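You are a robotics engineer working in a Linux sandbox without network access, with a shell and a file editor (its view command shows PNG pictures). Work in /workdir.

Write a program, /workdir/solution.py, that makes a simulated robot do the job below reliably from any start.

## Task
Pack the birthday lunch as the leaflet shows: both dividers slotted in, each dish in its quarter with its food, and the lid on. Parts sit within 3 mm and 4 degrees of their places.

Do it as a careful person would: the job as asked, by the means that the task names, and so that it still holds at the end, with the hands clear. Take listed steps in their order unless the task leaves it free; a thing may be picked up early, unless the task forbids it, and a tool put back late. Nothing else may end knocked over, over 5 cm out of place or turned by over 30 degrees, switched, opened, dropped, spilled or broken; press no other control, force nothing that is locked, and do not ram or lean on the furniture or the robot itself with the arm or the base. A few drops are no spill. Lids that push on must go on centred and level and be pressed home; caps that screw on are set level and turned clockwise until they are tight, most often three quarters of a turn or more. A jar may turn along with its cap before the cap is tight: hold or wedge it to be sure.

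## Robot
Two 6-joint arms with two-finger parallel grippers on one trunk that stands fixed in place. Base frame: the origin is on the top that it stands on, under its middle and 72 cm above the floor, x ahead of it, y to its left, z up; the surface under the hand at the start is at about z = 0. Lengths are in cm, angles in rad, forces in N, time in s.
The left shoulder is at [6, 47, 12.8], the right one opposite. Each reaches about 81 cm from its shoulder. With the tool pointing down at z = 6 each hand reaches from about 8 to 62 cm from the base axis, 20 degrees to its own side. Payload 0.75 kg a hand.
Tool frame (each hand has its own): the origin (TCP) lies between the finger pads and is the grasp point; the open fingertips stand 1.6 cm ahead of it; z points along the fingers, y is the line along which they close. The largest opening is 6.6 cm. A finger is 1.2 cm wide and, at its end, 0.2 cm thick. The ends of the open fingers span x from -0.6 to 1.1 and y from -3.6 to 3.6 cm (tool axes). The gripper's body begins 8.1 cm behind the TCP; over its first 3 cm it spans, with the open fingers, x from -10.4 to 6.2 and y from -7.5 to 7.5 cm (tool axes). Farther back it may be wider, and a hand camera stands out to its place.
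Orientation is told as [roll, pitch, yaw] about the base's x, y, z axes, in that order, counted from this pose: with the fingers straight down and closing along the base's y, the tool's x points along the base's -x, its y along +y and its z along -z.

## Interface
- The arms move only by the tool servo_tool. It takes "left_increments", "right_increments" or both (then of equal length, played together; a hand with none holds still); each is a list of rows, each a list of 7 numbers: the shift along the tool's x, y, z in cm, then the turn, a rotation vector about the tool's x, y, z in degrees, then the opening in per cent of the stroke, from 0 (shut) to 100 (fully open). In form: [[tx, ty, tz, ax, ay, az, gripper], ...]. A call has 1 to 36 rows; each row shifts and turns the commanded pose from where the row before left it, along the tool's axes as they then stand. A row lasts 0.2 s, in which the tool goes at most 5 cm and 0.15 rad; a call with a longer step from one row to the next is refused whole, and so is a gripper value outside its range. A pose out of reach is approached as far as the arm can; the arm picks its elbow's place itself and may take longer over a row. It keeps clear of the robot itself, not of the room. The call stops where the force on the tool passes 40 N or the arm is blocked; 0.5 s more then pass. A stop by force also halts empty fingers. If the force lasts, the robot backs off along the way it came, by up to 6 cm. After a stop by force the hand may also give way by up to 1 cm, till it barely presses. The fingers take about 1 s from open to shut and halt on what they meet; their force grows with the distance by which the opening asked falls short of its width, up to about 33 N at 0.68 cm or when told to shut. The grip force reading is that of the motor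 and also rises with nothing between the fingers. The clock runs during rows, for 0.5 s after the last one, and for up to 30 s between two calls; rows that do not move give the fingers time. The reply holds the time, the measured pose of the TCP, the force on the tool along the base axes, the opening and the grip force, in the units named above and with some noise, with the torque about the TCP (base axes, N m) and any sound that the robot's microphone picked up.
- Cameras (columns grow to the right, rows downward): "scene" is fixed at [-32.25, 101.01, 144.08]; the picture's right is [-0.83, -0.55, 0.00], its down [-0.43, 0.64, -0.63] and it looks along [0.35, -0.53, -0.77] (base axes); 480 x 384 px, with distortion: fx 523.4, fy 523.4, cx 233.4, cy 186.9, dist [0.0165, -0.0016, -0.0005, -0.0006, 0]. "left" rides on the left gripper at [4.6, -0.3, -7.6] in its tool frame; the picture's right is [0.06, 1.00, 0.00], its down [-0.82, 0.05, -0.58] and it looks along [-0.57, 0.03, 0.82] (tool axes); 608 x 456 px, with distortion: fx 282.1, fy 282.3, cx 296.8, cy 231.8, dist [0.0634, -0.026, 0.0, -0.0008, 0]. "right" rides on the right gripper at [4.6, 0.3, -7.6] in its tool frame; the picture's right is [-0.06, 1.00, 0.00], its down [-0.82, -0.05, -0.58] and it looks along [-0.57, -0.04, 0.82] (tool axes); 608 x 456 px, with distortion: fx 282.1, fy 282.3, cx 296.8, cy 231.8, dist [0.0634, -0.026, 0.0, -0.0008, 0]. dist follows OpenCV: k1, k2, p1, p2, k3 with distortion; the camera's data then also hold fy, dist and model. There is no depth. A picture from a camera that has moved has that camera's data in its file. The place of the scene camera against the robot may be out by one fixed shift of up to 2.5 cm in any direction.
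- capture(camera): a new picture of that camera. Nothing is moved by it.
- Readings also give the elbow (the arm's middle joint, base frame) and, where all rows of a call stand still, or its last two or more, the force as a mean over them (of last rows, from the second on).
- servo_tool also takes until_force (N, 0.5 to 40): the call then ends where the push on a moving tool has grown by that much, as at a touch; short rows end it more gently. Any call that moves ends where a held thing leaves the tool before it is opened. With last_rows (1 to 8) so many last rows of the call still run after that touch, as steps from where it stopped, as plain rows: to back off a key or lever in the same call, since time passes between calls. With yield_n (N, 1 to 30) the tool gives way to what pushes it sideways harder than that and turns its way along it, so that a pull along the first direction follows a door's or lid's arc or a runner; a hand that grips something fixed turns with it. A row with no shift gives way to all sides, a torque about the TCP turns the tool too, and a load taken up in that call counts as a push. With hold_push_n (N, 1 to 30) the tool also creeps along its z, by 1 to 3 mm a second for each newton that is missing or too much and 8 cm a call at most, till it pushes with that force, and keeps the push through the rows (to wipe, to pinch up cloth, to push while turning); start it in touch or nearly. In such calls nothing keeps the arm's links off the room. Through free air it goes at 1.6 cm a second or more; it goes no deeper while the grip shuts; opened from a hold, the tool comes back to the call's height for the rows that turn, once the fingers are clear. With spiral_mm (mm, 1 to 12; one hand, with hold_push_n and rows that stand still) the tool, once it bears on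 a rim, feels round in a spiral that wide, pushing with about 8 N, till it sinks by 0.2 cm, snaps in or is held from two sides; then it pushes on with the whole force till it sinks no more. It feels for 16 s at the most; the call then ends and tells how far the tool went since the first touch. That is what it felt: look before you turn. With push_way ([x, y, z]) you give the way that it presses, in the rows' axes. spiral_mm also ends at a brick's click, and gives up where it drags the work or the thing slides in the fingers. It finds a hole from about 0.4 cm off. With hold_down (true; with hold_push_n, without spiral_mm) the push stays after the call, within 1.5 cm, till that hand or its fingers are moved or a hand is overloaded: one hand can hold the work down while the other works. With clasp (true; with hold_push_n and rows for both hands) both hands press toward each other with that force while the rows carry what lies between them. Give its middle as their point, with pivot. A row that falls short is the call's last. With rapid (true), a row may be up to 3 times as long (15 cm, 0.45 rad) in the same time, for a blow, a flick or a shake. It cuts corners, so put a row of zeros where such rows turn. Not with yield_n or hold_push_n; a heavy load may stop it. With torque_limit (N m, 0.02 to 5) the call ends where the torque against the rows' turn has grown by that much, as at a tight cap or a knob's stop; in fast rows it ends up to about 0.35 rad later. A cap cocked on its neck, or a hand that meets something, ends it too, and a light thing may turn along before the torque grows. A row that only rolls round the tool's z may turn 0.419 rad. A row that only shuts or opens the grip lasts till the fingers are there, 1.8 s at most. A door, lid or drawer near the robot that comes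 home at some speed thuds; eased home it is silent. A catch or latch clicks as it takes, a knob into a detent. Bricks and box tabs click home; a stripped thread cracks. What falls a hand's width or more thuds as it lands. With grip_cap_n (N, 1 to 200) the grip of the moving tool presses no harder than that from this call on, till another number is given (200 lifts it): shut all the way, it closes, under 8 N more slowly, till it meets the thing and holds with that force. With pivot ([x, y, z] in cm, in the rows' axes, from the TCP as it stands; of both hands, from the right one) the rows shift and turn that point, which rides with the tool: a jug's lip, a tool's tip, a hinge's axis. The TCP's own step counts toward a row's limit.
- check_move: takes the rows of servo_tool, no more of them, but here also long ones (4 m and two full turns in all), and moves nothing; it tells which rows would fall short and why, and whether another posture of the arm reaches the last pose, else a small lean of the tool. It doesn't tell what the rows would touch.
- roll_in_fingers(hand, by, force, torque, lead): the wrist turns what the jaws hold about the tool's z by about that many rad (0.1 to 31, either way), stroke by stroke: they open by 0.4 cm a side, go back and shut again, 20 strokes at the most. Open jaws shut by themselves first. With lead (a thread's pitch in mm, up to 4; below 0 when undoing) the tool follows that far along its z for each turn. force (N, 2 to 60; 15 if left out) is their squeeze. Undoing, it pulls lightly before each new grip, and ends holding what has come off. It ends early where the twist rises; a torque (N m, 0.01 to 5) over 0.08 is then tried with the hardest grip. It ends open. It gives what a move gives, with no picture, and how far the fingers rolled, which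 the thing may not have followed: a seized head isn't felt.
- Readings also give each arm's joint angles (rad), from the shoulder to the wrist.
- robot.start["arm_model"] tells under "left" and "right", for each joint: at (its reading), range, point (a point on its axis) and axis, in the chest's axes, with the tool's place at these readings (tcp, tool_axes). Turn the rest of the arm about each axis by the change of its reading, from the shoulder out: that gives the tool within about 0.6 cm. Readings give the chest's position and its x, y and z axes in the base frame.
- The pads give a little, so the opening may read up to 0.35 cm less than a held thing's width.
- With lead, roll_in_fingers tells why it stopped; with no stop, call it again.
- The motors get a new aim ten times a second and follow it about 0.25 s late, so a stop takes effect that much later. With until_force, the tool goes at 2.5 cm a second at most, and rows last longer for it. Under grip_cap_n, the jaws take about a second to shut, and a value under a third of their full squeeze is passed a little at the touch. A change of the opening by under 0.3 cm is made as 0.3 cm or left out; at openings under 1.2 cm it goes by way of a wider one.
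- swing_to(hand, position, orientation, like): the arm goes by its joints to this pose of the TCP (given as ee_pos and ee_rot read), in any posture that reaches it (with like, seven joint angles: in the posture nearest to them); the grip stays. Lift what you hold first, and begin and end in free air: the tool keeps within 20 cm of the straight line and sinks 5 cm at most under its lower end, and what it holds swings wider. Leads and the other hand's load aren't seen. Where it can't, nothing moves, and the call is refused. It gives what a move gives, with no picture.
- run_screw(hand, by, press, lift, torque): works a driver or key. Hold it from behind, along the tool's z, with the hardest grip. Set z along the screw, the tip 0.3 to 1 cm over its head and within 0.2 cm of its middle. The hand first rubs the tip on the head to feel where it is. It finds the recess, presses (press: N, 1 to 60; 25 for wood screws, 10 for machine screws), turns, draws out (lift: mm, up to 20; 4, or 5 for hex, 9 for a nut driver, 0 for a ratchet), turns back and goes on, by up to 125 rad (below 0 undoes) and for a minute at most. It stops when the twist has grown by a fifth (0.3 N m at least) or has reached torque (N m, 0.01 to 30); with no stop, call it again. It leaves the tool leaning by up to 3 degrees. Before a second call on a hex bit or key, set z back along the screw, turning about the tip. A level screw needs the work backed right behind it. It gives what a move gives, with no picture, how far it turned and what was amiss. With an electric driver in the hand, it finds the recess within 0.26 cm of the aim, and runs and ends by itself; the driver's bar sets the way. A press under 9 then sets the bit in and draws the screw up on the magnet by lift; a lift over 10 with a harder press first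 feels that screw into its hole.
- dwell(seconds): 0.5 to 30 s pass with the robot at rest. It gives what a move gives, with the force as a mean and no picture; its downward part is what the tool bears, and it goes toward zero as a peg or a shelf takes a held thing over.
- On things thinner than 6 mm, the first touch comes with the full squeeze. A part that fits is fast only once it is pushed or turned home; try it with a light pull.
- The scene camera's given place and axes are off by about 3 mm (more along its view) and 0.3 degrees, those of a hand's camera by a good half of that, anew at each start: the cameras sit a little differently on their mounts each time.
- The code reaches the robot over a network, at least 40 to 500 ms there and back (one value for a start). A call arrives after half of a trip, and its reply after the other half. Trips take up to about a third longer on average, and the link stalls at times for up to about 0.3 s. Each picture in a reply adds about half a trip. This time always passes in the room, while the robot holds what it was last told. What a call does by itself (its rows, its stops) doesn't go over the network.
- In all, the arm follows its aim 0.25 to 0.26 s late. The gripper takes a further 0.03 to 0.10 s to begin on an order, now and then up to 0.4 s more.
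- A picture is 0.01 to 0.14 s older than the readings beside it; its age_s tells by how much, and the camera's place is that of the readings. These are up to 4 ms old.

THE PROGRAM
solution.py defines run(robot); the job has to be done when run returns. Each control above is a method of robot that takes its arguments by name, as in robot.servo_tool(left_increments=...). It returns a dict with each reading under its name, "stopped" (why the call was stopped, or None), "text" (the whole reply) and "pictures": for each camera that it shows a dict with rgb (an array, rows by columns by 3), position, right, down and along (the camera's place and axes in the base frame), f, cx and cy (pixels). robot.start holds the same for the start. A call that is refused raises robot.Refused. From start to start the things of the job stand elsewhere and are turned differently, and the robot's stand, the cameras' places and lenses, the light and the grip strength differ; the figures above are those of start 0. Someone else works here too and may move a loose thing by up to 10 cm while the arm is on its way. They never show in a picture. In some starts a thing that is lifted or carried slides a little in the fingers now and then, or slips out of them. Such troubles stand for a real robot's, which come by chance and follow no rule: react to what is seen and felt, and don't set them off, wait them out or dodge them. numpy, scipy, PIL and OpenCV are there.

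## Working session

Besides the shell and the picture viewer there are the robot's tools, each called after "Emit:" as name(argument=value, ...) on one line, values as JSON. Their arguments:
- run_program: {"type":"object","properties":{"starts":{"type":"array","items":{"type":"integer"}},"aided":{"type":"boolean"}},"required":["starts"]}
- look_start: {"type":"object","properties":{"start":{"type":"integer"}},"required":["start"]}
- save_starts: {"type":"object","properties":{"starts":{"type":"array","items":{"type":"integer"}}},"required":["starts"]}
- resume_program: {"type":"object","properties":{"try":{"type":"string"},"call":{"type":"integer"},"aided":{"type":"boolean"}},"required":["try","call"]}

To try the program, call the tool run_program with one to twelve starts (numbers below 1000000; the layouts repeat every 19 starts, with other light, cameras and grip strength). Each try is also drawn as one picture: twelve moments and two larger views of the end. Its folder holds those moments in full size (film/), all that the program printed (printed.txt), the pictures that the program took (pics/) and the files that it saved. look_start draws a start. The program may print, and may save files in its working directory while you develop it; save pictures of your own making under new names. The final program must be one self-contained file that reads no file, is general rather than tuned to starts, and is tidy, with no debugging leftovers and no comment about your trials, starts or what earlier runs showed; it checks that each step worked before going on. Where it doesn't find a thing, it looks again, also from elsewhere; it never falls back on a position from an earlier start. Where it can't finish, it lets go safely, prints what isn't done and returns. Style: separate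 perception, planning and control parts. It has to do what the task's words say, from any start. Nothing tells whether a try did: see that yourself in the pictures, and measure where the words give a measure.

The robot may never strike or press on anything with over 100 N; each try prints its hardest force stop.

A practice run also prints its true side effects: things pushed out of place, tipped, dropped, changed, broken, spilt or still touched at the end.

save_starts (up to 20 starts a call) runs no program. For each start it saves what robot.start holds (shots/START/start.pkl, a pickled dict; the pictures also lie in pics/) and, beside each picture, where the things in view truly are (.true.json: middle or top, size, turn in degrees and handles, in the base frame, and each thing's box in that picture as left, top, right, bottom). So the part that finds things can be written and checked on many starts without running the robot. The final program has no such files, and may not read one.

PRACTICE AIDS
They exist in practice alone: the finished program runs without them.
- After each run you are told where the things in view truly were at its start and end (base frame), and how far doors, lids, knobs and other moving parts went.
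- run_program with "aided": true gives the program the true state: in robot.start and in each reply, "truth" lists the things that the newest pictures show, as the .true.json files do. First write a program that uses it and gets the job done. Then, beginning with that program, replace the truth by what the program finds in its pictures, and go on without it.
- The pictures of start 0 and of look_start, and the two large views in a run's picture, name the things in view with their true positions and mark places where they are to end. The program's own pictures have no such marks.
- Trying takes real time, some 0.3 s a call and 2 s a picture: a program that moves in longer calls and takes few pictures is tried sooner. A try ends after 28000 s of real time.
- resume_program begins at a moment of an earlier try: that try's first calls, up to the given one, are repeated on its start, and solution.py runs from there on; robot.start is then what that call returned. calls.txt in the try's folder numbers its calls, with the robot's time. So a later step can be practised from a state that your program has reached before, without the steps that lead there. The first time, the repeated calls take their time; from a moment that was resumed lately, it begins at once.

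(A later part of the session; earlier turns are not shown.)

```bash
cd /workdir && cat src/e_fit.py src/e_world.py
```

```text
def silhouette(view, place, pieces, spacing=3.0):
    """Points on the outline of some convex pieces, spacing px apart, with their pixels and normals."""
    def flat(points):
        return (points[:, :2] - view.eye[:2]) / np.maximum(view.eye[2] - points[:, 2:], 0.1)

    loops, found = [], []
    for piece in pieces:
        points = apply(place, piece)
        order = cv2.convexHull(flat(points).astype(np.float32), returnPoints=False)[:, 0]
        loops.append(points[np.r_[order, order[0]]])
    for loop in loops:
        marks = np.r_[0, np.cumsum(length(np.diff(flat(loop), axis=0)))]
        count = int(np.clip(marks[-1] * view.focal[0] / spacing, 8, 500))
        along = np.interp((np.arange(count) + 0.5) / count * marks[-1], marks, np.arange(len(marks)))
        index = np.minimum(along.astype(int), len(loop) - 2)
        tangents = np.diff(loop, axis=0)[index]
        points = loop[index] + (along - index)[:, None] * tangents
        free = np.ones(count, bool)
        for other in (flat(other) for other in loops if other is not loop):
            inward = unit(np.diff(other, axis=0))[:, ::-1] * (-1, 1)
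            free &= (flat(points) @ inward.T - (other[:-1] * inward).sum(1)).min(1) < 1e-3
        found.append(np.hstack([points, unit(tangents), points - loop[:-1].mean(0)])[free])
    points, tangents, outward = np.hsplit(np.vstack(found), 3)
    return points, *image_normals(view, points, tangents, outward)


def patch_edges(view, place, patch, reach, blocked):
    """Searches for a patch's outline. For each of its points in view: the point, its normal, how
    far off the edge was found, how far that is trusted, and the paint just inside and outside.
    Last, for all its points, whether they are in view."""
    points, pixels, normals = silhouette(view, place, patch.pieces)
    seen = view.sees(pixels + 3 * normals) & view.sees(pixels - 3 * normals)
    if patch.on_top:
        seen &= unit(view.eye - points) @ place[:3, 2] > 0.3
    if blocked and seen.any():
        seen[seen] = ~blocked(points[seen], view.eye)
    points, pixels, normals = points[seen], pixels[seen], normals[seen]
    offsets, lines = search_lines(pixels, normals, reach)
    strength = length(slope(view.sample(view.rgb, lines)))
    paint = view.sample(view.paint(patch.paints), lines)
    inside, outside = (uniform_filter1d(paint, 5, axis=1, mode="nearest")[:, np.clip(
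        np.arange(len(offsets)) + shift, 0, len(offsets) - 1)] for shift in (-5, 5))
    contrast = np.maximum(inside - outside, 0) + (0.12 if reach < 4 else 0)
    merit = contrast * np.sqrt(strength) * (strength > 2.5) / (1 + (offsets / (reach + 1)) ** 2)
    offset, merit = best_peaks(offsets, strength, merit, view.sees(lines))
    middle = len(offsets) // 2
    return points, normals, offset, np.clip(merit - 0.15, 0, 1), inside[:, middle], outside[:, middle], seen


@dataclass
class Sighting:
    place: np.ndarray
    score: float      # 0 to 1: how well edges and paints bear the place out
    seen: float       # the share of the outline that was in view


def evenly(normals):
    """Weights by which each side of an outline counts about the same, be it long or short."""
    facing = (normals @ normals.T > 0.87).sum(1)
    return 1 / (facing + 6)


def fit(kind, views, guess, spread, reaches=(8, 5, 3, 2, 2), blocked=None, frame=None):
    """The pose near a guess that fits the pictures best. The spread tells how far the guess may be
    off: three shifts and three turns in a frame, by default the base's axes at the thing's middle."""
    frame = pose(apply(guess, kind.middle)) if frame is None else frame
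    axes = np.kron(np.eye(2), frame[:3, :3])
    prior = axes @ np.diag(np.asarray(spread, float) ** -2) @ axes.T
    in_frame, step = inverse(frame) @ guess, np.zeros(6)
    for reach in reaches:
        moved = nudged(frame, step)
        found = [(view, patch, *patch_edges(view, moved @ in_frame, patch, reach, blocked))
                 for view, patch in itertools.product(views, kind.patches) if patch.paints or reach < 4]
        jacobian = np.vstack([edge_jacobian(f[0], f[2], f[3], moved[:3, 3]) for f in found])
        offset, trust, inside, outside, seen = (np.concatenate([f[k] for f in found]) for k in range(4, 9))
        if np.count_nonzero(trust) < 12:
            return Sighting(guess, 0.0, seen.mean())
        change = np.zeros(6)
        for scale in np.geomspace(reach + 1, max(reach / 3, 1.2), 5):
            weighted = jacobian.T * trust * robust(offset - jacobian @ change, scale) / max(1.5, reach / 2) ** 2
            change = np.linalg.solve(weighted @ jacobian + prior, weighted @ offset - prior @ step)
        step += change
    weights = np.concatenate([evenly(f[3]) for f in found])
    painted = weights * np.concatenate([np.full(len(f[2]), bool(f[1].paints)) for f in found])
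    edges = np.average((trust > 0) * robust(offset - jacobian @ change, 2.0), weights=weights)
    paints = (inside - 0.5 * outside) @ painted / max(painted.sum(), 1e-9)
    return Sighting(nudged(frame, step) @ in_frame, edges * np.sqrt(max(paints, 0)), seen.mean())


def facing_by_marks(kind, views, place):
    """Of a pose and the same turned end for end, the one at which the lines on the top show."""
    shades = [view.rgb[..., 1:].mean(2) for view in views]
    ridges = [cv2.GaussianBlur(shade, (0, 0), 0.8) - cv2.GaussianBlur(shade, (0, 0), 2.5) for shade in shades]

    def evidence(option):
        total = 0.0
        for view, ridge in zip(views, ridges):
            nearby = [view.project(apply(option, kind.marks + (x, y, 0)))
                      for x, y in itertools.product((-0.06, 0, 0.06), repeat=2)]
            total += max(np.mean(kind.mark_shade * np.clip(view.sample(ridge, pixels), -8, 8) * view.sees(pixels))
                         for pixels in nearby)
        return total

    return max((place, place @ flat_pose(0, 0, 0, np.pi)), key=evidence)


CELL = 0.35


def spot(kind, view, level, count=3, ignore=None):
    """Likely upright poses of a kind of thing on the given level, by its paints: (score, pose)."""
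    xs = np.arange(2.0, 58.0, CELL)
    ys = view.eye[1] + np.arange(-42.0, 42.0, CELL)
    grid = np.stack([*np.meshgrid(xs, ys), np.zeros((len(ys), len(xs)))], -1)
    yaws = np.arange(0, kind.period - 1e-6, 9 * DEG if kind.solids[0].half[0] > 6 else 18 * DEG) if kind.period else [0]
    patches = [patch for patch in kind.patches if patch.paints]
    scores = np.zeros((len(yaws), len(ys), len(xs)), np.float32)
    for patch in patches:
        heights = np.vstack(patch.pieces)[:, 2]
        points = grid + (level + 0.75 * heights.max() + 0.25 * heights.min()) * UP
        pixels = view.project(points)
        seen = view.sees(pixels) & ~(ignore(points) if ignore else np.False_)
        evidence = ((view.sample(view.paint(patch.paints), pixels) - 0.35) * seen).astype(np.float32)
        for k, yaw in enumerate(yaws):
            scores[k] += cv2.filter2D(evidence, -1, stencil(patch, yaw), borderType=cv2.BORDER_CONSTANT) / len(patches)
    best, found = scores.max(0), []
    for _ in range(count):
        row, column = np.unravel_index(best.argmax(), best.shape)
        place = flat_pose(xs[column], ys[row], level, yaws[scores[:, row, column].argmax()])
        found.append((float(best[row, column]), place))
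        best[length(grid[..., :2] - place[:2, 3]) < 2.4] = -1
    return found


def stencil(patch, yaw):
    """Weights that add up the evidence on a patch's plan, less that on a band round it."""
    half = int(length(np.vstack(patch.pieces)[:, :2]).max() / CELL) + 5
    plan = np.zeros((2 * half + 1, 2 * half + 1), np.uint8)
    for piece in patch.pieces:
        cells = apply(flat_pose(0, 0, 0, yaw), piece)[:, :2] / CELL + half
        cv2.fillConvexPoly(plan, cv2.convexHull(np.round(16 * cells).astype(np.int32)), 1, shift=4)
    distance = cv2.distanceTransform(1 - plan, cv2.DIST_L2, 3)
    band = (distance > 1) & (distance < 4.5)
    return (plan / plan.sum() - band / band.sum()).astype(np.float32)


LYING_LEVEL = 0.6
FOUND = 0.5
SURE = 0.78
RESTINGS = [turn((np.pi / 2, 0, 0)), turn((0, np.pi / 2, 0)), turn((np.pi, 0, 0))]


def levelled(kind, place):
    """The pose without its tilt, with the thing's middle kept."""
    return pose(apply(place, kind.middle), turn(yaw_of(place) * UP)) @ pose(-kind.middle)


def other_attitudes(kind, upright):
    """Poses of a thing that leans or lies on another face, about where an upright one would be."""
    middle = apply(upright, kind.middle)
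    for angle in np.arange(0, 360, 45) * DEG:
        yield pose(middle + 0.3 * UP, turn(24 * DEG * heading(angle)) @ upright[:3, :3]) @ pose(-kind.middle)
    for resting, angle in itertools.product(RESTINGS, np.arange(0, 360, 30) * DEG):
        rise = np.ptp(kind.box @ resting[2]) / 2 - kind.middle[2]
        yield pose(middle + rise * UP, turn(angle * UP) @ upright[:3, :3] @ resting) @ pose(-kind.middle)


class World:
    """Where the case and the things are, as far as the pictures have shown."""

    def __init__(self, calibration):
        self.calibration, self.things, self.case_known = calibration, leaflet_steps(), False
        self.fixtures = [(Solid((4.5, 4.5), 70, 4.5), pose()), (Solid((6, 6), 6, 6), pose())]
        for arm in calibration.kinematics.values():
            self.fixtures.append((Solid((10.5, 10.5), 22, 10.5), pose(arm.shoulder * (1, 1, 0))))

    # ---- what is known

    @property
    def case(self):
        return self.calibration.case

    def place(self, thing):
        return thing.place if thing.packed is None else self.case @ thing.packed

    def in_case(self, point):
        return bool(np.all(np.abs(apply(inverse(self.case), point)[:2]) < CASE_INNER))

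    def note(self, thing, place, trust):
        thing.place, thing.trust, thing.packed = place, trust, None
        if place is not None:
            thing.last_seen = apply(place, thing.kind.middle)
            thing.packed = inverse(self.case) @ place if self.in_case(thing.last_seen) else None

    def goal(self, thing):
        """A thing's goal in the case's frame. Food goes halfway with a dish that is a little off."""
        if thing.dish is None or thing.dish.packed is None:
            return thing.goal
        return shifted(thing.goal, (thing.dish.packed - thing.dish.goal)[:3, 3] * (0.5, 0.5, 0))

    def miss(self, thing):
        """How far a thing is from its goal: sideways, in height, in its turn and in its tilt."""
        if thing.packed is None:
            return np.full(4, np.inf)
        off = inverse(self.goal(thing)) @ thing.packed
        turned = abs(wrap(yaw_of(off), thing.kind.repeat)) if thing.kind.repeat else 0.0
        return np.array([length(off[:2, 3]), abs(off[2, 3]), turned, tilt_of(off)])

    def clearance(self, points, without=None):
        """How far each point is from all that is known, up to 3 cm."""
        solids = self.fixtures + [(solid, self.case) for solid in CASE.solids if self.case_known]
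        solids += [(solid, self.place(thing)) for thing in self.things for solid in thing.kind.solids
                   if thing is not without and thing.place is not None]
        flat = points.reshape(-1, 3)
        gaps, low, high = np.full(len(flat), 3.0), flat.min(0) - 3, flat.max(0) + 3
        for solid, place in solids:
            box = apply(place, solid.box)
            if np.all(box.max(0) > low) and np.all(box.min(0) < high):
                near = np.flatnonzero(flat[:, 2] < box[:, 2].max() + 3)
                gaps[near] = np.minimum(gaps[near], solid.distance(apply(inverse(place), flat[near])))
        return gaps.reshape(points.shape[:-1])

    def screen(self, thing):
        """A test for which points the other things hide from an eye."""
        def blocked(points, eye):
            rays = points[:, None] + unit(eye - points)[:, None] * np.arange(0.5, 7, 0.33)[:, None]
            return self.clearance(rays, thing).min(1) < 0.04
        return blocked

    # ---- the case

    def case_guesses(self, view):
        """Places of the case that a picture suggests, turned as the leaflet's reader sees it."""
        for _, guess in spot(CASE, view, 0.0, 2):
            sighting = fit(CASE, [view], guess, (2, 2, 0.6, 0.05, 0.05, 0.2), (20, 12, 7, 4, 3))
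            yaw = wrap(yaw_of(sighting.place) + np.pi / 2, np.pi) - np.pi / 2
            yield Sighting(flat_pose(*sighting.place[:2, 3], 0, yaw), sighting.score, sighting.seen)

    def find_case(self, views):
        """Takes the likeliest place of the case from some pictures. The leaflet leans behind it."""
        best = max((guess for view in views for guess in self.case_guesses(view)), key=lambda s: s.score * s.seen)
        self.calibration.loosen_case(3.0, 0.15, best.place)
        if not self.case_known:
            foot = pose((best.place[0, 3] + 18, best.place[1, 3] + 1, 0), turn((0, 28 * DEG, 0)))
            self.fixtures.append((Solid((10, 24), 32), foot @ pose((10, 0, 0))))
        self.case_known = True

    def register(self, view):
        """Ties the hand that took a picture to the case's rim in it. Tells whether that worked."""
        return self.calibration.register(view, (guess.place for guess in self.case_guesses(view)))

    # ---- the things

    def taken(self, thing, place):
        """The other thing that is known to be at this place, if there is one."""
        middle = apply(place, thing.kind.middle)
        for other in self.things:
            if other is not thing and other.place is not None and other.kind.is_food == thing.kind.is_food:
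                same = other.kind is thing.kind or other.packed is None
                if same and other.kind.solids[0].filled.distance(apply(inverse(self.place(other)), middle)) < 0.6:
                    return other
        return None

    def take_in(self, view, without=None):
        """Notes the loose things that a picture shows, and doubts those that it should show."""
        spread, reaches = (1, 1, 0.3, 0.03, 0.03, 0.3), (7, 4, 3, 2)
        loose = [thing for thing in self.things if thing.packed is None and thing is not without]
        for thing in loose:
            if thing.place is not None and view.sees(view.project(apply(thing.place, thing.kind.middle[None])))[0]:
                sighting = fit(thing.kind, [view], thing.place, spread, (12, *reaches), self.screen(thing))
                if sighting.seen > 0.7 and sighting.score > FOUND:
                    self.note(thing, sighting.place, sighting.score)
                elif sighting.seen > 0.7:
                    thing.trust *= 0.7
        for kind in dict.fromkeys(thing.kind for thing in loose):
            for likeness, guess in spot(kind, view, LYING_LEVEL):
                if likeness > 0.25 and not self.in_case(guess[:3, 3]):
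                    sighting = fit(kind, [view], guess, spread, reaches)
                    weakest = min((thing for thing in loose if thing.kind is kind), key=lambda t: t.trust)
                    self.offer(weakest, sighting.place, sighting.score * min(1, sighting.seen / 0.8))

    def offer(self, thing, place, trust):
        """Notes a thing at a place, unless it or another thing there is known better."""
        other = self.taken(thing, place)
        if trust > max(FOUND, thing.trust + 0.05) and (other is None or other.kind is not thing.kind):
            if other is None or trust > other.trust + 0.05:
                self.claim(thing, place, trust)

    def claim(self, thing, place, trust):
        other = self.taken(thing, place)
        if other is not None and other.packed is None:
            self.note(other, None, 0.0)
        self.note(thing, place, trust)

    def locate(self, thing, views):
        """The best sighting of a thing in some pictures, however it lies."""
        kind, expected, blocked = thing.kind, self.place(thing), self.screen(thing)

        def merit(sighting):
            middle = apply(sighting.place, kind.middle)
            other = self.taken(thing, sighting.place)
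            if other is not None and other.packed is not None or any(length(middle - p) < 2 for p in thing.not_at):
                return 0.0
            moved = expected is None or length(middle - apply(expected, kind.middle)) > 2
            return sighting.score * min(1, sighting.seen / 0.5) - 0.04 * moved - 0.03 * tilt_of(sighting.place)

        def close_fit(seed):
            return fit(kind, views, seed, (1, 1, 0.5, 0.15, 0.15, 0.3), (14, 9, 6, 4, 3, 2, 2), blocked)

        spots = [place for likeness, place in spot(kind, views[0], LYING_LEVEL) if likeness > 0.12]
        seeds = spots + ([] if expected is None else [expected])
        best = max(map(close_fit, seeds), key=merit, default=Sighting(pose(), 0.0, 0.0))
        if merit(best) < SURE:
            rough = [fit(kind, views[:1], seed, (1, 1, 0.3, 0.15, 0.15, 0.3), (10, 6, 4, 3))
                     for place in spots[:2] for seed in other_attitudes(kind, place)]
            best = max([best] + [close_fit(s.place) for s in sorted(rough, key=merit)[-4:]], key=merit)
        if merit(best) < FOUND - 0.05:
            return None
        if tilt_of(best.place) < 16 * DEG:
            upright, ray = levelled(kind, best.place), unit(views[0].eye - apply(best.place, kind.middle))
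            levels = [CASE_FLOOR, thing.goal[2, 3]] if self.in_case(upright[:3, 3]) else [0, BOARD_HEIGHT]
            rise = min(levels - upright[2, 3], key=abs)
            upright = shifted(upright, ray * rise / ray[2] * (abs(rise) < 0.45))
            resting = fit(kind, views, upright, (0.3, 0.3, 0.04, 0.003, 0.003, 0.1), (5, 3, 2, 2), blocked)
            best = resting if resting.score > best.score - 0.12 or tilt_of(best.place) < 6 * DEG else best
        if kind.marks is not None:
            best.place = facing_by_marks(kind, views, best.place)
        return best

    def locate_seated(self, thing, views):
        """The sighting of a divider that stands in the case or of the lid that lies on it."""
        place = self.place(thing)
        spread = (0.02, 0.8, 0.8, 0.003, 0.06, 0.06) if thing.kind.seat == "slot" else (1, 1, 0.8, 0.06, 0.06, 0.06)
        best = max((fit(self.looks(thing), views, place @ pose((0, aside, 0)), spread, (9, 6, 4, 3, 2, 2), frame=place)
                    for aside in (0, 0.9, -0.9)), key=lambda sighting: sighting.score)
        return best if best.score > FOUND - 0.1 else None

    @staticmethod
    def looks(thing):
        return thing.kind.in_case if thing.kind.in_case and thing.packed is not None else thing.kind

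    def confirm(self, thing, view):
        """Finds a thing anew near its place, just before it is taken."""
        sighting = fit(self.looks(thing), [view], self.place(thing), (0.6, 0.6, 0.08, 0.01, 0.01, 0.08),
                       (14, 8, 5, 3, 2, 2), self.screen(thing))
        if sighting.score < 0.6 * thing.trust:
            raise Trouble(f"the {thing.name} is no longer where it was")
        self.note(thing, sighting.place, thing.trust)


def seen_in_hand(kind, view, held):
    """A held thing's sighting in the tool frame, from a picture and the pose that it is thought to have."""
    spread = (0.1, 0.05, 0.02, 0.02, 0.002, 0.03) if kind.seat == "slot" else (0.2, 0.06, 0.06, 0.1, 0.012, 0.03)
    if not kind.grips[0].lean:
        spread = (*spread[:3], 0.012, *spread[4:])
    sighting = fit(kind, [view], view.tool @ held, spread, (18, 10, 6, 4, 3, 2, 2), frame=view.tool @ pose(PAD))
    return replace(sighting, place=inverse(view.tool) @ sighting.place)
```

```bash
cd /workdir && cat src/f_kin.py src/f_plan.py src/g_arm.py
```

```text
# =====================================================================================
# Planning
# =====================================================================================

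class Kinematics:
    """The six joints of one arm, as the robot describes them."""

    def __init__(self, model, chest):
        self.used = [i for i, axis in enumerate(model["axis"]) if any(axis)]
        self.at = np.array(model["at"])[self.used]
        self.limits = np.array(model["range"])[self.used]
        self.axes = unit(np.array(model["axis"])[self.used])
        self.points = np.array(model["point"])[self.used] + chest
        axes = Rotation.from_matrix(np.array(model["tool_axes"]).T).as_matrix()
        self.tool = pose(np.array(model["tcp"]) + chest, axes)
        self.shoulder = self.points[1]
        self.wrist_back = length(self.tool[:3, 3] - self.points[4])
        self.upper_arm = length(self.points[2] - self.points[1])
        self.forearm = length(self.points[4] - self.points[2])

    def chain(self, q):
        """The tool's pose, and the joints' axes and points."""
        link, axes, points = np.eye(4), np.zeros((6, 3)), np.zeros((6, 3))
        for j in range(6):
            axes[j], points[j] = link[:3, :3] @ self.axes[j], apply(link, self.points[j])
            spin = turn(self.axes[j] * (q[j] - self.at[j]))
            link = link @ pose(self.points[j] - spin @ self.points[j], spin)
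        return link @ self.tool, axes, points

    def forward(self, q):
        return self.chain(q)[0]

    def jacobian(self, q):
        tool, axes, points = self.chain(q)
        return np.vstack([np.cross(axes, tool[:3, 3] - points).T, axes.T])

    def weight_torques(self, q):
        """Rough torques (N m) of the arm's own weight about its joints."""
        tool, axes, points = self.chain(q)
        masses = np.array([0, 0.8, 0.32, 0.41, 0, 0.8])
        middles = (points + np.vstack([points[1:], tool[:3, 3]])) / 2
        levers = [masses[j:] @ (middles[j:] - points[j]) for j in range(6)]
        return (np.cross(levers, -0.0981 * UP) * axes).sum(1)

    def solve(self, target, q, forward):
        """Joint angles near q that bring the tool to the target."""
        q = np.array(q, float)
        for _ in range(30):
            error = step_between(forward(q), target)
            if length(error[:3]) < 2e-3 and length(error[3:]) < 5e-5:
                return q
            change = np.linalg.lstsq(self.jacobian(q), error, rcond=1e-5)[0]
            q += change * min(1, 0.4 / np.abs(change).max())
        raise Trouble("a pose is out of reach")

    def line(self, q, target, speed, forward):
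        """Joint angles along a straight line to the target, speed cm apart. The hand turns about
        the vertical, the way round that its wrist allows."""
        start = forward(q)
        short_way = wrap(np.arctan2(target[1, 1], target[0, 1]) - np.arctan2(start[1, 1], start[0, 1]))
        step = step_between(start, pose(target[:3, 3], turn(-short_way * UP) @ target[:3, :3]))
        for spin in (short_way, short_way - np.copysign(2 * np.pi, short_way)):
            count = int(max(length(step[:3]) / speed, (length(step[3:]) + abs(spin)) / 0.135)) + 1
            joints = [q]
            for share in np.arange(1, count + 1) / count:
                between = nudged(nudged(start, step * share), np.r_[0, 0, 0, 0, 0, spin * share])
                joints.append(self.solve(between, joints[-1], forward))
            joints = np.array(joints[1:])
            if np.all(joints > self.limits[:, 0] + 0.02) and np.all(joints < self.limits[:, 1] - 0.02):
                return joints
        raise Trouble("a move would take a joint past its limit")

    def refine(self, q, tool):
        """Read joint angles, made finer by the tool's read pose."""
        weights = np.array([100, 100, 100, 2000, 2000, 2000])
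        jacobian = self.jacobian(q) * weights[:, None]
        error = step_between(self.forward(q), tool) * weights
        return q + np.linalg.solve(jacobian.T @ jacobian + 100 ** 2 * np.eye(6), jacobian.T @ error)

    def strain(self, tools):
        """How awkward each of some poses is for the arm; infinite for those it cannot take."""
        wrist = tools[:, :3, 3] - self.wrist_back * tools[:, :3, 2] - self.shoulder
        stretch, radius = length(wrist), length(wrist[:, :2])
        at_wrist = (self.forearm ** 2 + stretch ** 2 - self.upper_arm ** 2) / (2 * self.forearm * stretch)
        slope = np.arctan2(wrist[:, 2], radius) - np.arccos(np.clip(at_wrist, -1, 1))
        forearm = np.c_[unit(wrist[:, :2]) * np.cos(slope)[:, None], np.sin(slope)]
        bend = np.arccos(np.clip((forearm * tools[:, :3, 2]).sum(1), -1, 1))
        roll = np.arccos(np.clip((unit(np.cross(forearm, tools[:, :3, 2])) * tools[:, :3, 1]).sum(1), -1, 1))
        spare = self.upper_arm + self.forearm - stretch
        margins = np.array([(spare - 1.3) / 4.5, (radius - 13.5) / 5, (bend - 0.3) / 0.3,
                            (self.limits[4, 1] - 0.12 - bend) / 0.3, (self.limits[5, 1] - 0.2 - roll) / 0.4])
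        return np.where(margins.min(0) > 0, 2.5 * (np.maximum(1 - margins, 0) ** 2).sum(0), np.inf)


CRUISE = CASE_HEIGHT + 1.7
FULL_OPENING = 6.6
SIDES = {"left": 1, "right": -1}

# Points on the outside of one finger (with the jaws shut) and of the hand's body.
FINGER_POINTS = np.array([(x, y, FINGERTIP - h) for h in np.r_[0:4:0.3, 4.4:8:0.8] for x, y in (
    (-0.2 - 0.353 * h, 0.09 * h), (-0.2 - 0.353 * h, min(0.15 + 0.39 * h, 2.8)), (0.33, min(0.25 + 0.4 * h, 2.8)),
    (0.85 + 0.21 * h, min(0.32 + 0.4 * h, 2.8)), (0.85 + 0.21 * h, 0.09 * h))])
BODY_POINTS = np.array([(x, y, z) for z in (-8.1, -12.0) for xs, ys in (
    (np.linspace(-10.4, 6.2, 8), (-3, 3)), ((-3, 3), (-7.5, -5, 5, 7.5))) for x in xs for y in ys])

# Directions in the tool frame along which a camera sees past the fingers.
ONE_SIGHT = np.array([[-0.25, 0, 1]])
STEREO_SIGHTS = np.array([[-0.14, -0.2, 1], [-0.36, 0.2, 1]])

# Points of the table to search over on the left, and a bare strip that both hands reach.
LOOKOUTS = ((14, 14), (29, 12), (34, 36), (42, 14), (22, 34), (22, 58), (40, 56), (8, 26))
RELAY_SPOTS = [(11.5, y) for y in (0, 5, -5, 10, -10, 18, -18)]
RELAY_COST = 5.0


def hand_points(tools, openings):
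    """Points on the fingers and the body, for each of some poses and openings."""
    finger = FINGER_POINTS + np.multiply.outer(np.broadcast_to(openings, len(tools)), (0, 0.5, 0))[:, None]
    points = np.hstack([finger, finger * (1, -1, 1), np.tile(BODY_POINTS, (len(tools), 1, 1))])
    return points @ tools[:, :3, :3].transpose(0, 2, 1) + tools[:, None, :3, 3]


@cache
def holds_of(kind):
    """The ways to hold a kind of thing: the tool's poses in its frame, their widths and costs."""
    pitches = np.r_[0, 6, -6, 12, -12, 18, -18, 25, -25, 35, -35, 45, -45, 55, -55] * DEG
    ways = []
    for grip, flip, pitch in itertools.product(kind.grips, (np.pi / 2, -np.pi / 2), pitches):
        axes = turn(grip.lean * np.cross(UP, heading(grip.closing))) @ hand_axes(grip.closing + flip, pitch)
        ways.append((pose(grip.point, axes) @ pose(-PAD), grip.width, grip.cost))
    return [np.array(column) for column in zip(*ways)]


@dataclass
class Leg:
    """One carry of a thing."""
    hand: str
    hold: np.ndarray   # the tool's pose in the thing's frame
    width: float
    end: np.ndarray    # where the thing is set down: in the case's frame if that is its goal
    to_goal: bool
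    cost: float


class Planner:
    """Chooses hands, holds, viewpoints and ways through the air."""

    def __init__(self, world):
        self.world, self.kinematics = world, world.calibration.kinematics

    # ---- ways

    @staticmethod
    def parking(hand):
        return pose((27, 44 * SIDES[hand], 16), hand_axes(0))

    @staticmethod
    def aloft(tool, load=()):
        """The pose, raised till the hand and the points of its load pass over everything."""
        lowest = apply(tool, np.vstack([FINGER_POINTS, BODY_POINTS, *load]))[:, 2].min()
        return raised(tool, max(CRUISE - lowest, 0))

    def crossing(self, hand, q, target, load=()):
        """Joint angles that take the tool to the target through free air."""
        forward, speed = partial(self.world.calibration.tool, hand), 3.0 if len(load) else 4.5
        detours = [pose((x, y * SIDES[hand], z), tool[:3, :3]) for tool in (forward(q), target)
                   for x, y, z in ((26, 24, 17), (31, 46, 17))]
        for stops in [[target]] + [[detour, target] for detour in detours]:
            joints = np.array([q])
            try:
                for stop in stops:
                    joints = np.vstack([joints, self.kinematics[hand].line(joints[-1], stop, speed, forward)])
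            except Trouble:
                continue
            tools = np.array([forward(row) for row in joints])
            points = np.array([apply(tool, np.vstack([FINGER_POINTS[:5], BODY_POINTS, *load])) for tool in tools])
            gaps = self.world.clearance(points).min(1)
            if gaps.min() > min(0.5, gaps[0] - 0.2, gaps[-1] - 0.2) and np.abs(np.diff(joints, axis=0)).max() < 0.4:
                return joints[1:]
        raise Trouble("there is no free way to a pose")

    # ---- viewpoints

    def viewpoints(self, hand, camera, point, distance, sights, yaw, along=None):
        """Tool poses from which the camera sees a point along each of the sights, with a yaw near the
        given one. A long thing's heading may be given: it is to lie across the picture."""
        yaws, pitches = (grid.ravel() for grid in np.meshgrid(np.arange(0, 360, 15) * DEG, np.arange(-30, 65, 7) * DEG))
        axes = np.array([hand_axes(*angles) for angles in zip(yaws, pitches)])
        steepness = -(axes @ unit(sights.mean(0)))[:, 2]
        cost = 14 * (1 - steepness) + 0.5 * (1 - np.cos(yaws - yaw))
        if along is not None:
            cost += 4 * np.cos(yaws - along) ** 2
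        options = []
        for sight in unit(sights):
            tools = np.tile(np.eye(4), (len(axes), 1, 1))
            tools[:, :3, :3], tools[:, :3, 3] = axes, point - axes @ (distance * sight + camera)
            points = hand_points(tools, FULL_OPENING)
            tools[:, 2, 3] += np.maximum(CRUISE - points[..., 2].min(1), 0)
            gaps = self.world.clearance(hand_points(tools, FULL_OPENING)).min(1)
            cost += np.where(gaps > 0.8, 0.4 * self.kinematics[hand].strain(tools), np.inf)
            options.append(tools)
        return [tools[cost.argmin()] for tools in options], cost.min()

    def rim_standpoint(self, view, tool, least_rise):
        """A pose near the given one from which the camera sees sides of the case's rim of both
        directions, past what hides parts of the given view."""
        shifts = np.array(list(itertools.product(range(-8, 9, 2), range(-8, 9, 2), (least_rise, least_rise + 3))))
        tools, rim = np.array([shifted(tool, shift) for shift in shifts]), apply(self.world.case, RIM_POINTS)
        seen = view.sees(view.lens(np.array([apply(inverse(tool @ view.mount), rim) for tool in tools])),
                         cv2.dilate(view.hidden, np.ones((25, 25))))
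        fewest = np.minimum(*(seen[:, RIM_AXES == axis].sum(1) for axis in (0, 1)))
        cost = 0.7 * length(shifts) - np.minimum(fewest, 28) + self.kinematics[view.hand].strain(tools)
        cost[self.world.clearance(hand_points(tools, view.width)).min(1) < 1] = np.inf
        return tools[cost.argmin()] if np.isfinite(cost.min()) else tool

    # ---- holds

    def room(self, thing, place, tools, openings):
        """The least gap between the hand and all else, for some poses of the tool at a thing."""
        points = hand_points(tools, openings)
        gaps = np.minimum(self.world.clearance(points, thing), points[..., 2] - BOARD_HEIGHT + 0.1)
        body = apply(inverse(place), points[:, -len(BODY_POINTS):])
        return np.min([gaps.min(1)] + [solid.distance(body).min(1) for solid in thing.kind.solids], 0)

    def opening(self, thing, place, leg):
        """The opening that keeps the fingers as far from the thing as from its neighbours."""
        gaps = np.arange(0.2, 0.85, 0.05)
        openings = np.minimum(leg.width + 2 * gaps, FULL_OPENING)
        room = self.room(thing, place, np.tile(place @ leg.hold, (len(gaps), 1, 1)), openings)
        return openings[np.argmax((room >= np.minimum(gaps, room[0] - 0.01)) * gaps)]

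    def efforts(self, hand, thing, place, usable):
        """For each usable hold, how awkward it is to take a thing or let it go at a place."""
        holds, widths, _ = holds_of(thing.kind)
        tools = place @ holds
        high = tools.copy()
        high[:, 2, 3] += max(CRUISE - place[2, 3], 0)
        lean = np.arccos(np.clip(-tools[:, 2, 2], -1, 1))
        cost = np.maximum(self.kinematics[hand].strain(tools), self.kinematics[hand].strain(high))
        cost = np.where(usable & (lean < 62 * DEG), cost + (lean / (24 * DEG)) ** 2, np.inf)
        chosen = np.flatnonzero(np.isfinite(cost))
        if len(chosen):
            room = self.room(thing, place, tools[chosen], widths[chosen] + 0.4)
            cost[chosen] += np.where(room > -0.05, 16 * np.maximum(0.45 - room, 0) ** 2, np.inf)
        return cost

    def next_leg(self, thing, active, shake=0.0):
        """The next carry on a thing's cheapest way to its goal: straight there, or to a spot
        where it can be taken anew. Shake varies the choice after a failure."""
        holds, widths, costs = holds_of(thing.kind)
        costs = costs + shake * np.random.default_rng(thing.tries).random(len(costs))
        every, place = np.ones(len(holds), bool), self.world.place(thing)
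        goals = [self.world.goal(thing) @ flat_pose(0, 0, 0, yaw) for yaw in thing.kind.like_turns]
        takes = {hand: self.efforts(hand, thing, place, every) + costs + 0.3 * (hand != active) for hand in SIDES}
        puts = {hand: np.array([self.efforts(hand, thing, self.world.case @ goal, every) for goal in goals])
                for hand in SIDES}
        legs = []
        for hand in SIDES:
            total = takes[hand] + puts[hand]
            goal, k = np.unravel_index(total.argmin(), total.shape)
            legs.append(Leg(hand, holds[k], widths[k], goals[goal], True, total.min()))
        if min(leg.cost for leg in legs) > RELAY_COST:
            for relay in self.relays(thing):
                there = {hand: self.efforts(hand, thing, relay, every) for hand in SIDES}
                rest = min((there[hand] + costs + puts[hand].min(0)).min() for hand in SIDES)
                for hand in SIDES:
                    k = (takes[hand] + there[hand]).argmin()
                    cost = takes[hand][k] + there[hand][k] + rest + RELAY_COST
                    legs.append(Leg(hand, holds[k], widths[k], relay, False, cost))
        best = min(legs, key=lambda leg: leg.cost)
        if not np.isfinite(best.cost):
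            raise Trouble(f"no hand can take the {thing.name} as it lies")
        return best

    def refuge(self, thing, leg, origin):
        """A leg that ends a carry early: on the bare strip, or where it began."""
        holds = holds_of(thing.kind)[0]
        same = np.abs(holds - leg.hold).max((1, 2)) < 1e-6
        spots = [(relay, 1) for relay in self.relays(thing)]
        spots.append((origin, 50 if thing.kind.seat == "slot" or tilt_of(origin) > 10 * DEG else 0))
        end, _ = min(spots, key=lambda spot: self.efforts(leg.hand, thing, spot[0], same).min() + spot[1])
        return replace(leg, end=end, to_goal=False)

    def relays(self, thing):
        """Upright poses on the bare strip that touch nothing."""
        outline = np.vstack([np.linspace(a, b, 12) for a, b in itertools.combinations(thing.kind.box, 2)])
        for (x, y), yaw in itertools.product(RELAY_SPOTS, np.arange(0, thing.kind.repeat or 0.1, 30 * DEG)):
            relay = flat_pose(x, y, 0, yaw)
            points = apply(relay, outline)
            if points[:, 0].max() < 15.8 and self.world.clearance(points, thing).min() > 1:
                yield relay


# =====================================================================================
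# Control
# =====================================================================================

def read_pose(reading, hand):
    axes = Rotation.from_euler("xyz", reading[f"{hand}_ee_rot"]).as_matrix() @ FINGERS_DOWN
    return pose(reading[f"{hand}_ee_pos"], axes)


def picture_pose(picture):
    axes = np.c_[picture["right"], picture["down"], picture["along"]]
    return pose(picture["position"], Rotation.from_matrix(axes).as_matrix())


class Arm:
    """Moves one hand to true poses, making up for the joints' friction, and takes its pictures."""

    # By how much a joint's aim has to lead it, going down and going up, at a usual load.
    LEADS = np.array([[-1.5, -20, -6, -4, -4.5, -2], [1.5, 7, 5, 4, 4.5, 2]]) * 1e-3
    # Steps smaller than these are not worth trying: the joints stick and slip by more.
    SMALLEST = np.array([0.5, 1, 1, 4, 1.5, 3]) * 1e-3
    NIMBLE = np.array([True, False, False, False, True, True])

    def __init__(self, robot, hand, calibration):
        self.robot, self.hand, self.calibration = robot, hand, calibration
        self.kinematics = calibration.kinematics[hand]
        self.q = self.kinematics.at
        self.take(robot.start)
        self.aim, self.lead = self.kinematics.forward(self.q), np.zeros(6)
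        self.leads, self.in_step = self.LEADS.copy(), False
        self.opening = 100.0
        self.given_mount = self.mount = inverse(read_pose(robot.start, hand)) @ picture_pose(robot.start["pictures"][hand])
        self.last_view_q = self.q

    # ---- readings

    def take(self, reading):
        self.reading = reading
        angles = np.array(reading[f"{self.hand}_joint angles"])[self.kinematics.used]
        self.q = self.kinematics.refine(angles, read_pose(reading, self.hand))

    @property
    def tool(self):
        return self.true_pose(self.q)

    def true_pose(self, q):
        return self.calibration.tool(self.hand, q)

    @property
    def camera(self):
        """The camera's place in the tool frame."""
        return self.mount[:3, 3]

    @property
    def width(self):
        return self.reading[f"{self.hand}_grip_width"]

    @property
    def force(self):
        return np.array(self.reading[f"{self.hand}_ft_force"])

    def look(self):
        picture = self.robot.capture(camera=self.hand)["pictures"][self.hand]
        self.q = self.kinematics.refine(self.q, picture_pose(picture) @ inverse(self.given_mount))
        self.calibration.arm_moved(self.hand, np.abs(self.q - self.last_view_q).max())
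        self.last_view_q = self.q
        return View(picture, self.hand, self.q, self.tool, self.mount, self.width)

    # ---- moves

    def load(self, q):
        """How the friction at q compares with that at a usual load."""
        usual = np.array([0, 6.5, 3.0, 0, 0, 0])
        return np.where(usual > 0, (1 + np.abs(self.kinematics.weight_torques(q))) / (1 + usual), 1)

    def lead_for(self, q, way):
        """The lead of each joint that is to go one way (+1 or -1); those at 0 keep theirs."""
        return np.where(way == 0, self.lead, np.where(way > 0, self.leads[1], self.leads[0]) * self.load(q))

    def send(self, aims, **options):
        """Plays commanded poses. Returns why the robot stopped, or None."""
        rows, starts = [], []
        for aim in aims:
            step = inverse(self.aim) @ aim
            shift, spin = step[:3, 3], turn_vector(step[:3, :3])
            count = int(max(length(shift) / 4.9, length(spin) / 0.145)) + 1
            for k in range(count):
                starts.append(self.aim @ pose(shift * k / count, turn(spin * k / count)))
                rows.append([*(turn(-spin * k / count) @ shift / count), *(spin / count / DEG), self.opening])
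            self.aim = aim
        for first in range(0, len(rows), 36):
            chunk = [[float(value) for value in row] for row in rows[first:first + 36]]
            try:
                self.take(self.robot.servo_tool(**{f"{self.hand}_increments": chunk}, **options))
            except self.robot.Refused as refusal:
                self.aim = starts[first]
                raise Trouble(f"a move was refused: {refusal}") from refusal
            stopped = self.reading["stopped"]
            if stopped:
                self.aim, self.in_step = self.aim_after_stop(stopped, starts[first:], chunk), False
                self.lead = self.kinematics.refine(self.q, self.aim) - self.q
                return stopped
        return None

    def aim_after_stop(self, reason, starts, rows):
        measured = read_pose(self.reading, self.hand)
        if "row's line" not in reason:
            return measured
        index = int(reason.split("row ")[1].split()[0].rstrip(":")) - 1
        shift, spin = np.array(rows[index][:3]), np.array(rows[index][3:6]) * DEG
        share = apply(inverse(starts[index]), measured[:3, 3]) @ shift / max(shift @ shift, 1e-9)
        return starts[index] @ pose(shift * share, turn(spin * np.clip(share, 0, 1)))

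    def synchronise(self):
        """Makes the commanded pose known exactly. The hand has to be in free air."""
        angles = Rotation.from_matrix(self.aim[:3, :3] @ FINGERS_DOWN).as_euler("xyz")
        with suppress(self.robot.Refused):
            self.take(self.robot.swing_to(hand=self.hand, position=self.aim[:3, 3].tolist(),
                                          orientation=angles.tolist()))
            self.in_step = True

    def follow(self, joints, rest=0, **options):
        """Goes through joint angles, one row each. Tells whether a touch that was felt for ended it."""
        aims, anchor, way = [], self.q.copy(), np.zeros(6)
        for q in joints:
            moving = np.abs(q - anchor) > np.maximum(self.SMALLEST, 2e-3)
            way[moving], anchor[moving] = np.sign(q - anchor)[moving], q[moving]
            self.lead = self.lead_for(q, way)
            aims.append(self.kinematics.forward(q + self.lead))
        before = self.q
        stopped = self.send(aims + aims[-1:] * rest, **options)
        if stopped and "until_force" in options and "row's line" in stopped:
            return True
        if stopped:
            raise Trouble(f"the {self.hand} arm stopped: {stopped}")
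        if np.abs(joints[-1] - self.q).max() > 0.15:
            self.aim, self.lead, self.in_step = read_pose(self.reading, self.hand), np.zeros(6), False
            raise Trouble(f"the {self.hand} arm did not follow its path")
        if "until_force" not in options:
            self.learn(joints[-1], way * (np.abs(joints[-1] - before) > 0.01), 0.4)
        return False

    def learn(self, wanted, way, gain):
        short = np.clip(wanted - self.q, -0.012, 0.012) / self.load(self.q)
        for row, sign in enumerate((-1, 1)):
            self.leads[row] += np.where(way == sign, gain * short, 0)
        self.leads = np.clip(self.leads, self.LEADS - 0.02, self.LEADS + 0.02)

    def move(self, target, speed=3.0, rest=0, **options):
        return self.follow(self.kinematics.line(self.q, target, speed, self.true_pose), rest, **options)

    def trace(self, targets):
        """Goes through some poses that lie close together."""
        joints = [self.q]
        for target in targets:
            joints.append(self.kinematics.solve(target, joints[-1], self.true_pose))
        self.follow(np.array(joints[1:]))

    def settle(self, target, aside=0.06, height=0.12, spin=0.8 * DEG, tilt=1.2 * DEG, tries=10):
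        """Corrects the pose in small steps till the pads are within some tolerances of the target.
        Once height and tilt are good, shoulder and elbow rest, since they stick the most."""
        for _ in range(tries):
            error = step_between(self.tool @ pose(PAD), target @ pose(PAD))
            rough = abs(error[2]) > height or length(error[3:5]) > tilt
            if not rough and length(error[:2]) < aside and abs(error[5]) < spin:
                return True
            jacobian = self.kinematics.jacobian(self.q)
            jacobian[:3] += np.cross(jacobian[3:].T, self.tool[:3, :3] @ PAD).T
            used = np.ones(6, bool) if rough else self.NIMBLE
            weights = np.array([1, 1, 1, 15, 15, 15] if rough else [1, 1, 0.3, 2, 2, 15])
            change = np.zeros(6)
            change[used] = np.linalg.lstsq(jacobian[:, used] * weights[:, None], error * weights, rcond=1e-4)[0]
            change *= np.abs(change) > self.SMALLEST
            wanted, way = self.q + change, np.sign(change)
            kept = self.kinematics.refine(self.q + self.lead, self.aim) - self.q
            slack = self.leads.mean(0) * self.load(self.q)
            self.lead = np.where(way == 0, np.where(self.NIMBLE, kept, slack), self.lead_for(wanted, way))
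            stopped = self.send([self.kinematics.forward(wanted + self.lead)])
            if stopped:
                raise Trouble(f"the {self.hand} arm stopped: {stopped}")
            self.learn(wanted, way, 0.3)
        return False

    def grip(self, width, force=None, rows=2):
        """Sets the opening; with a force, that caps the squeeze from now on."""
        self.opening = float(np.clip(100 * width / FULL_OPENING, 0, 100))
        self.send([self.aim] * rows, **({"grip_cap_n": force} if force else {}))

    def open(self):
        """Opens the fingers fully in the course of the next move."""
        self.opening = 100.0
```

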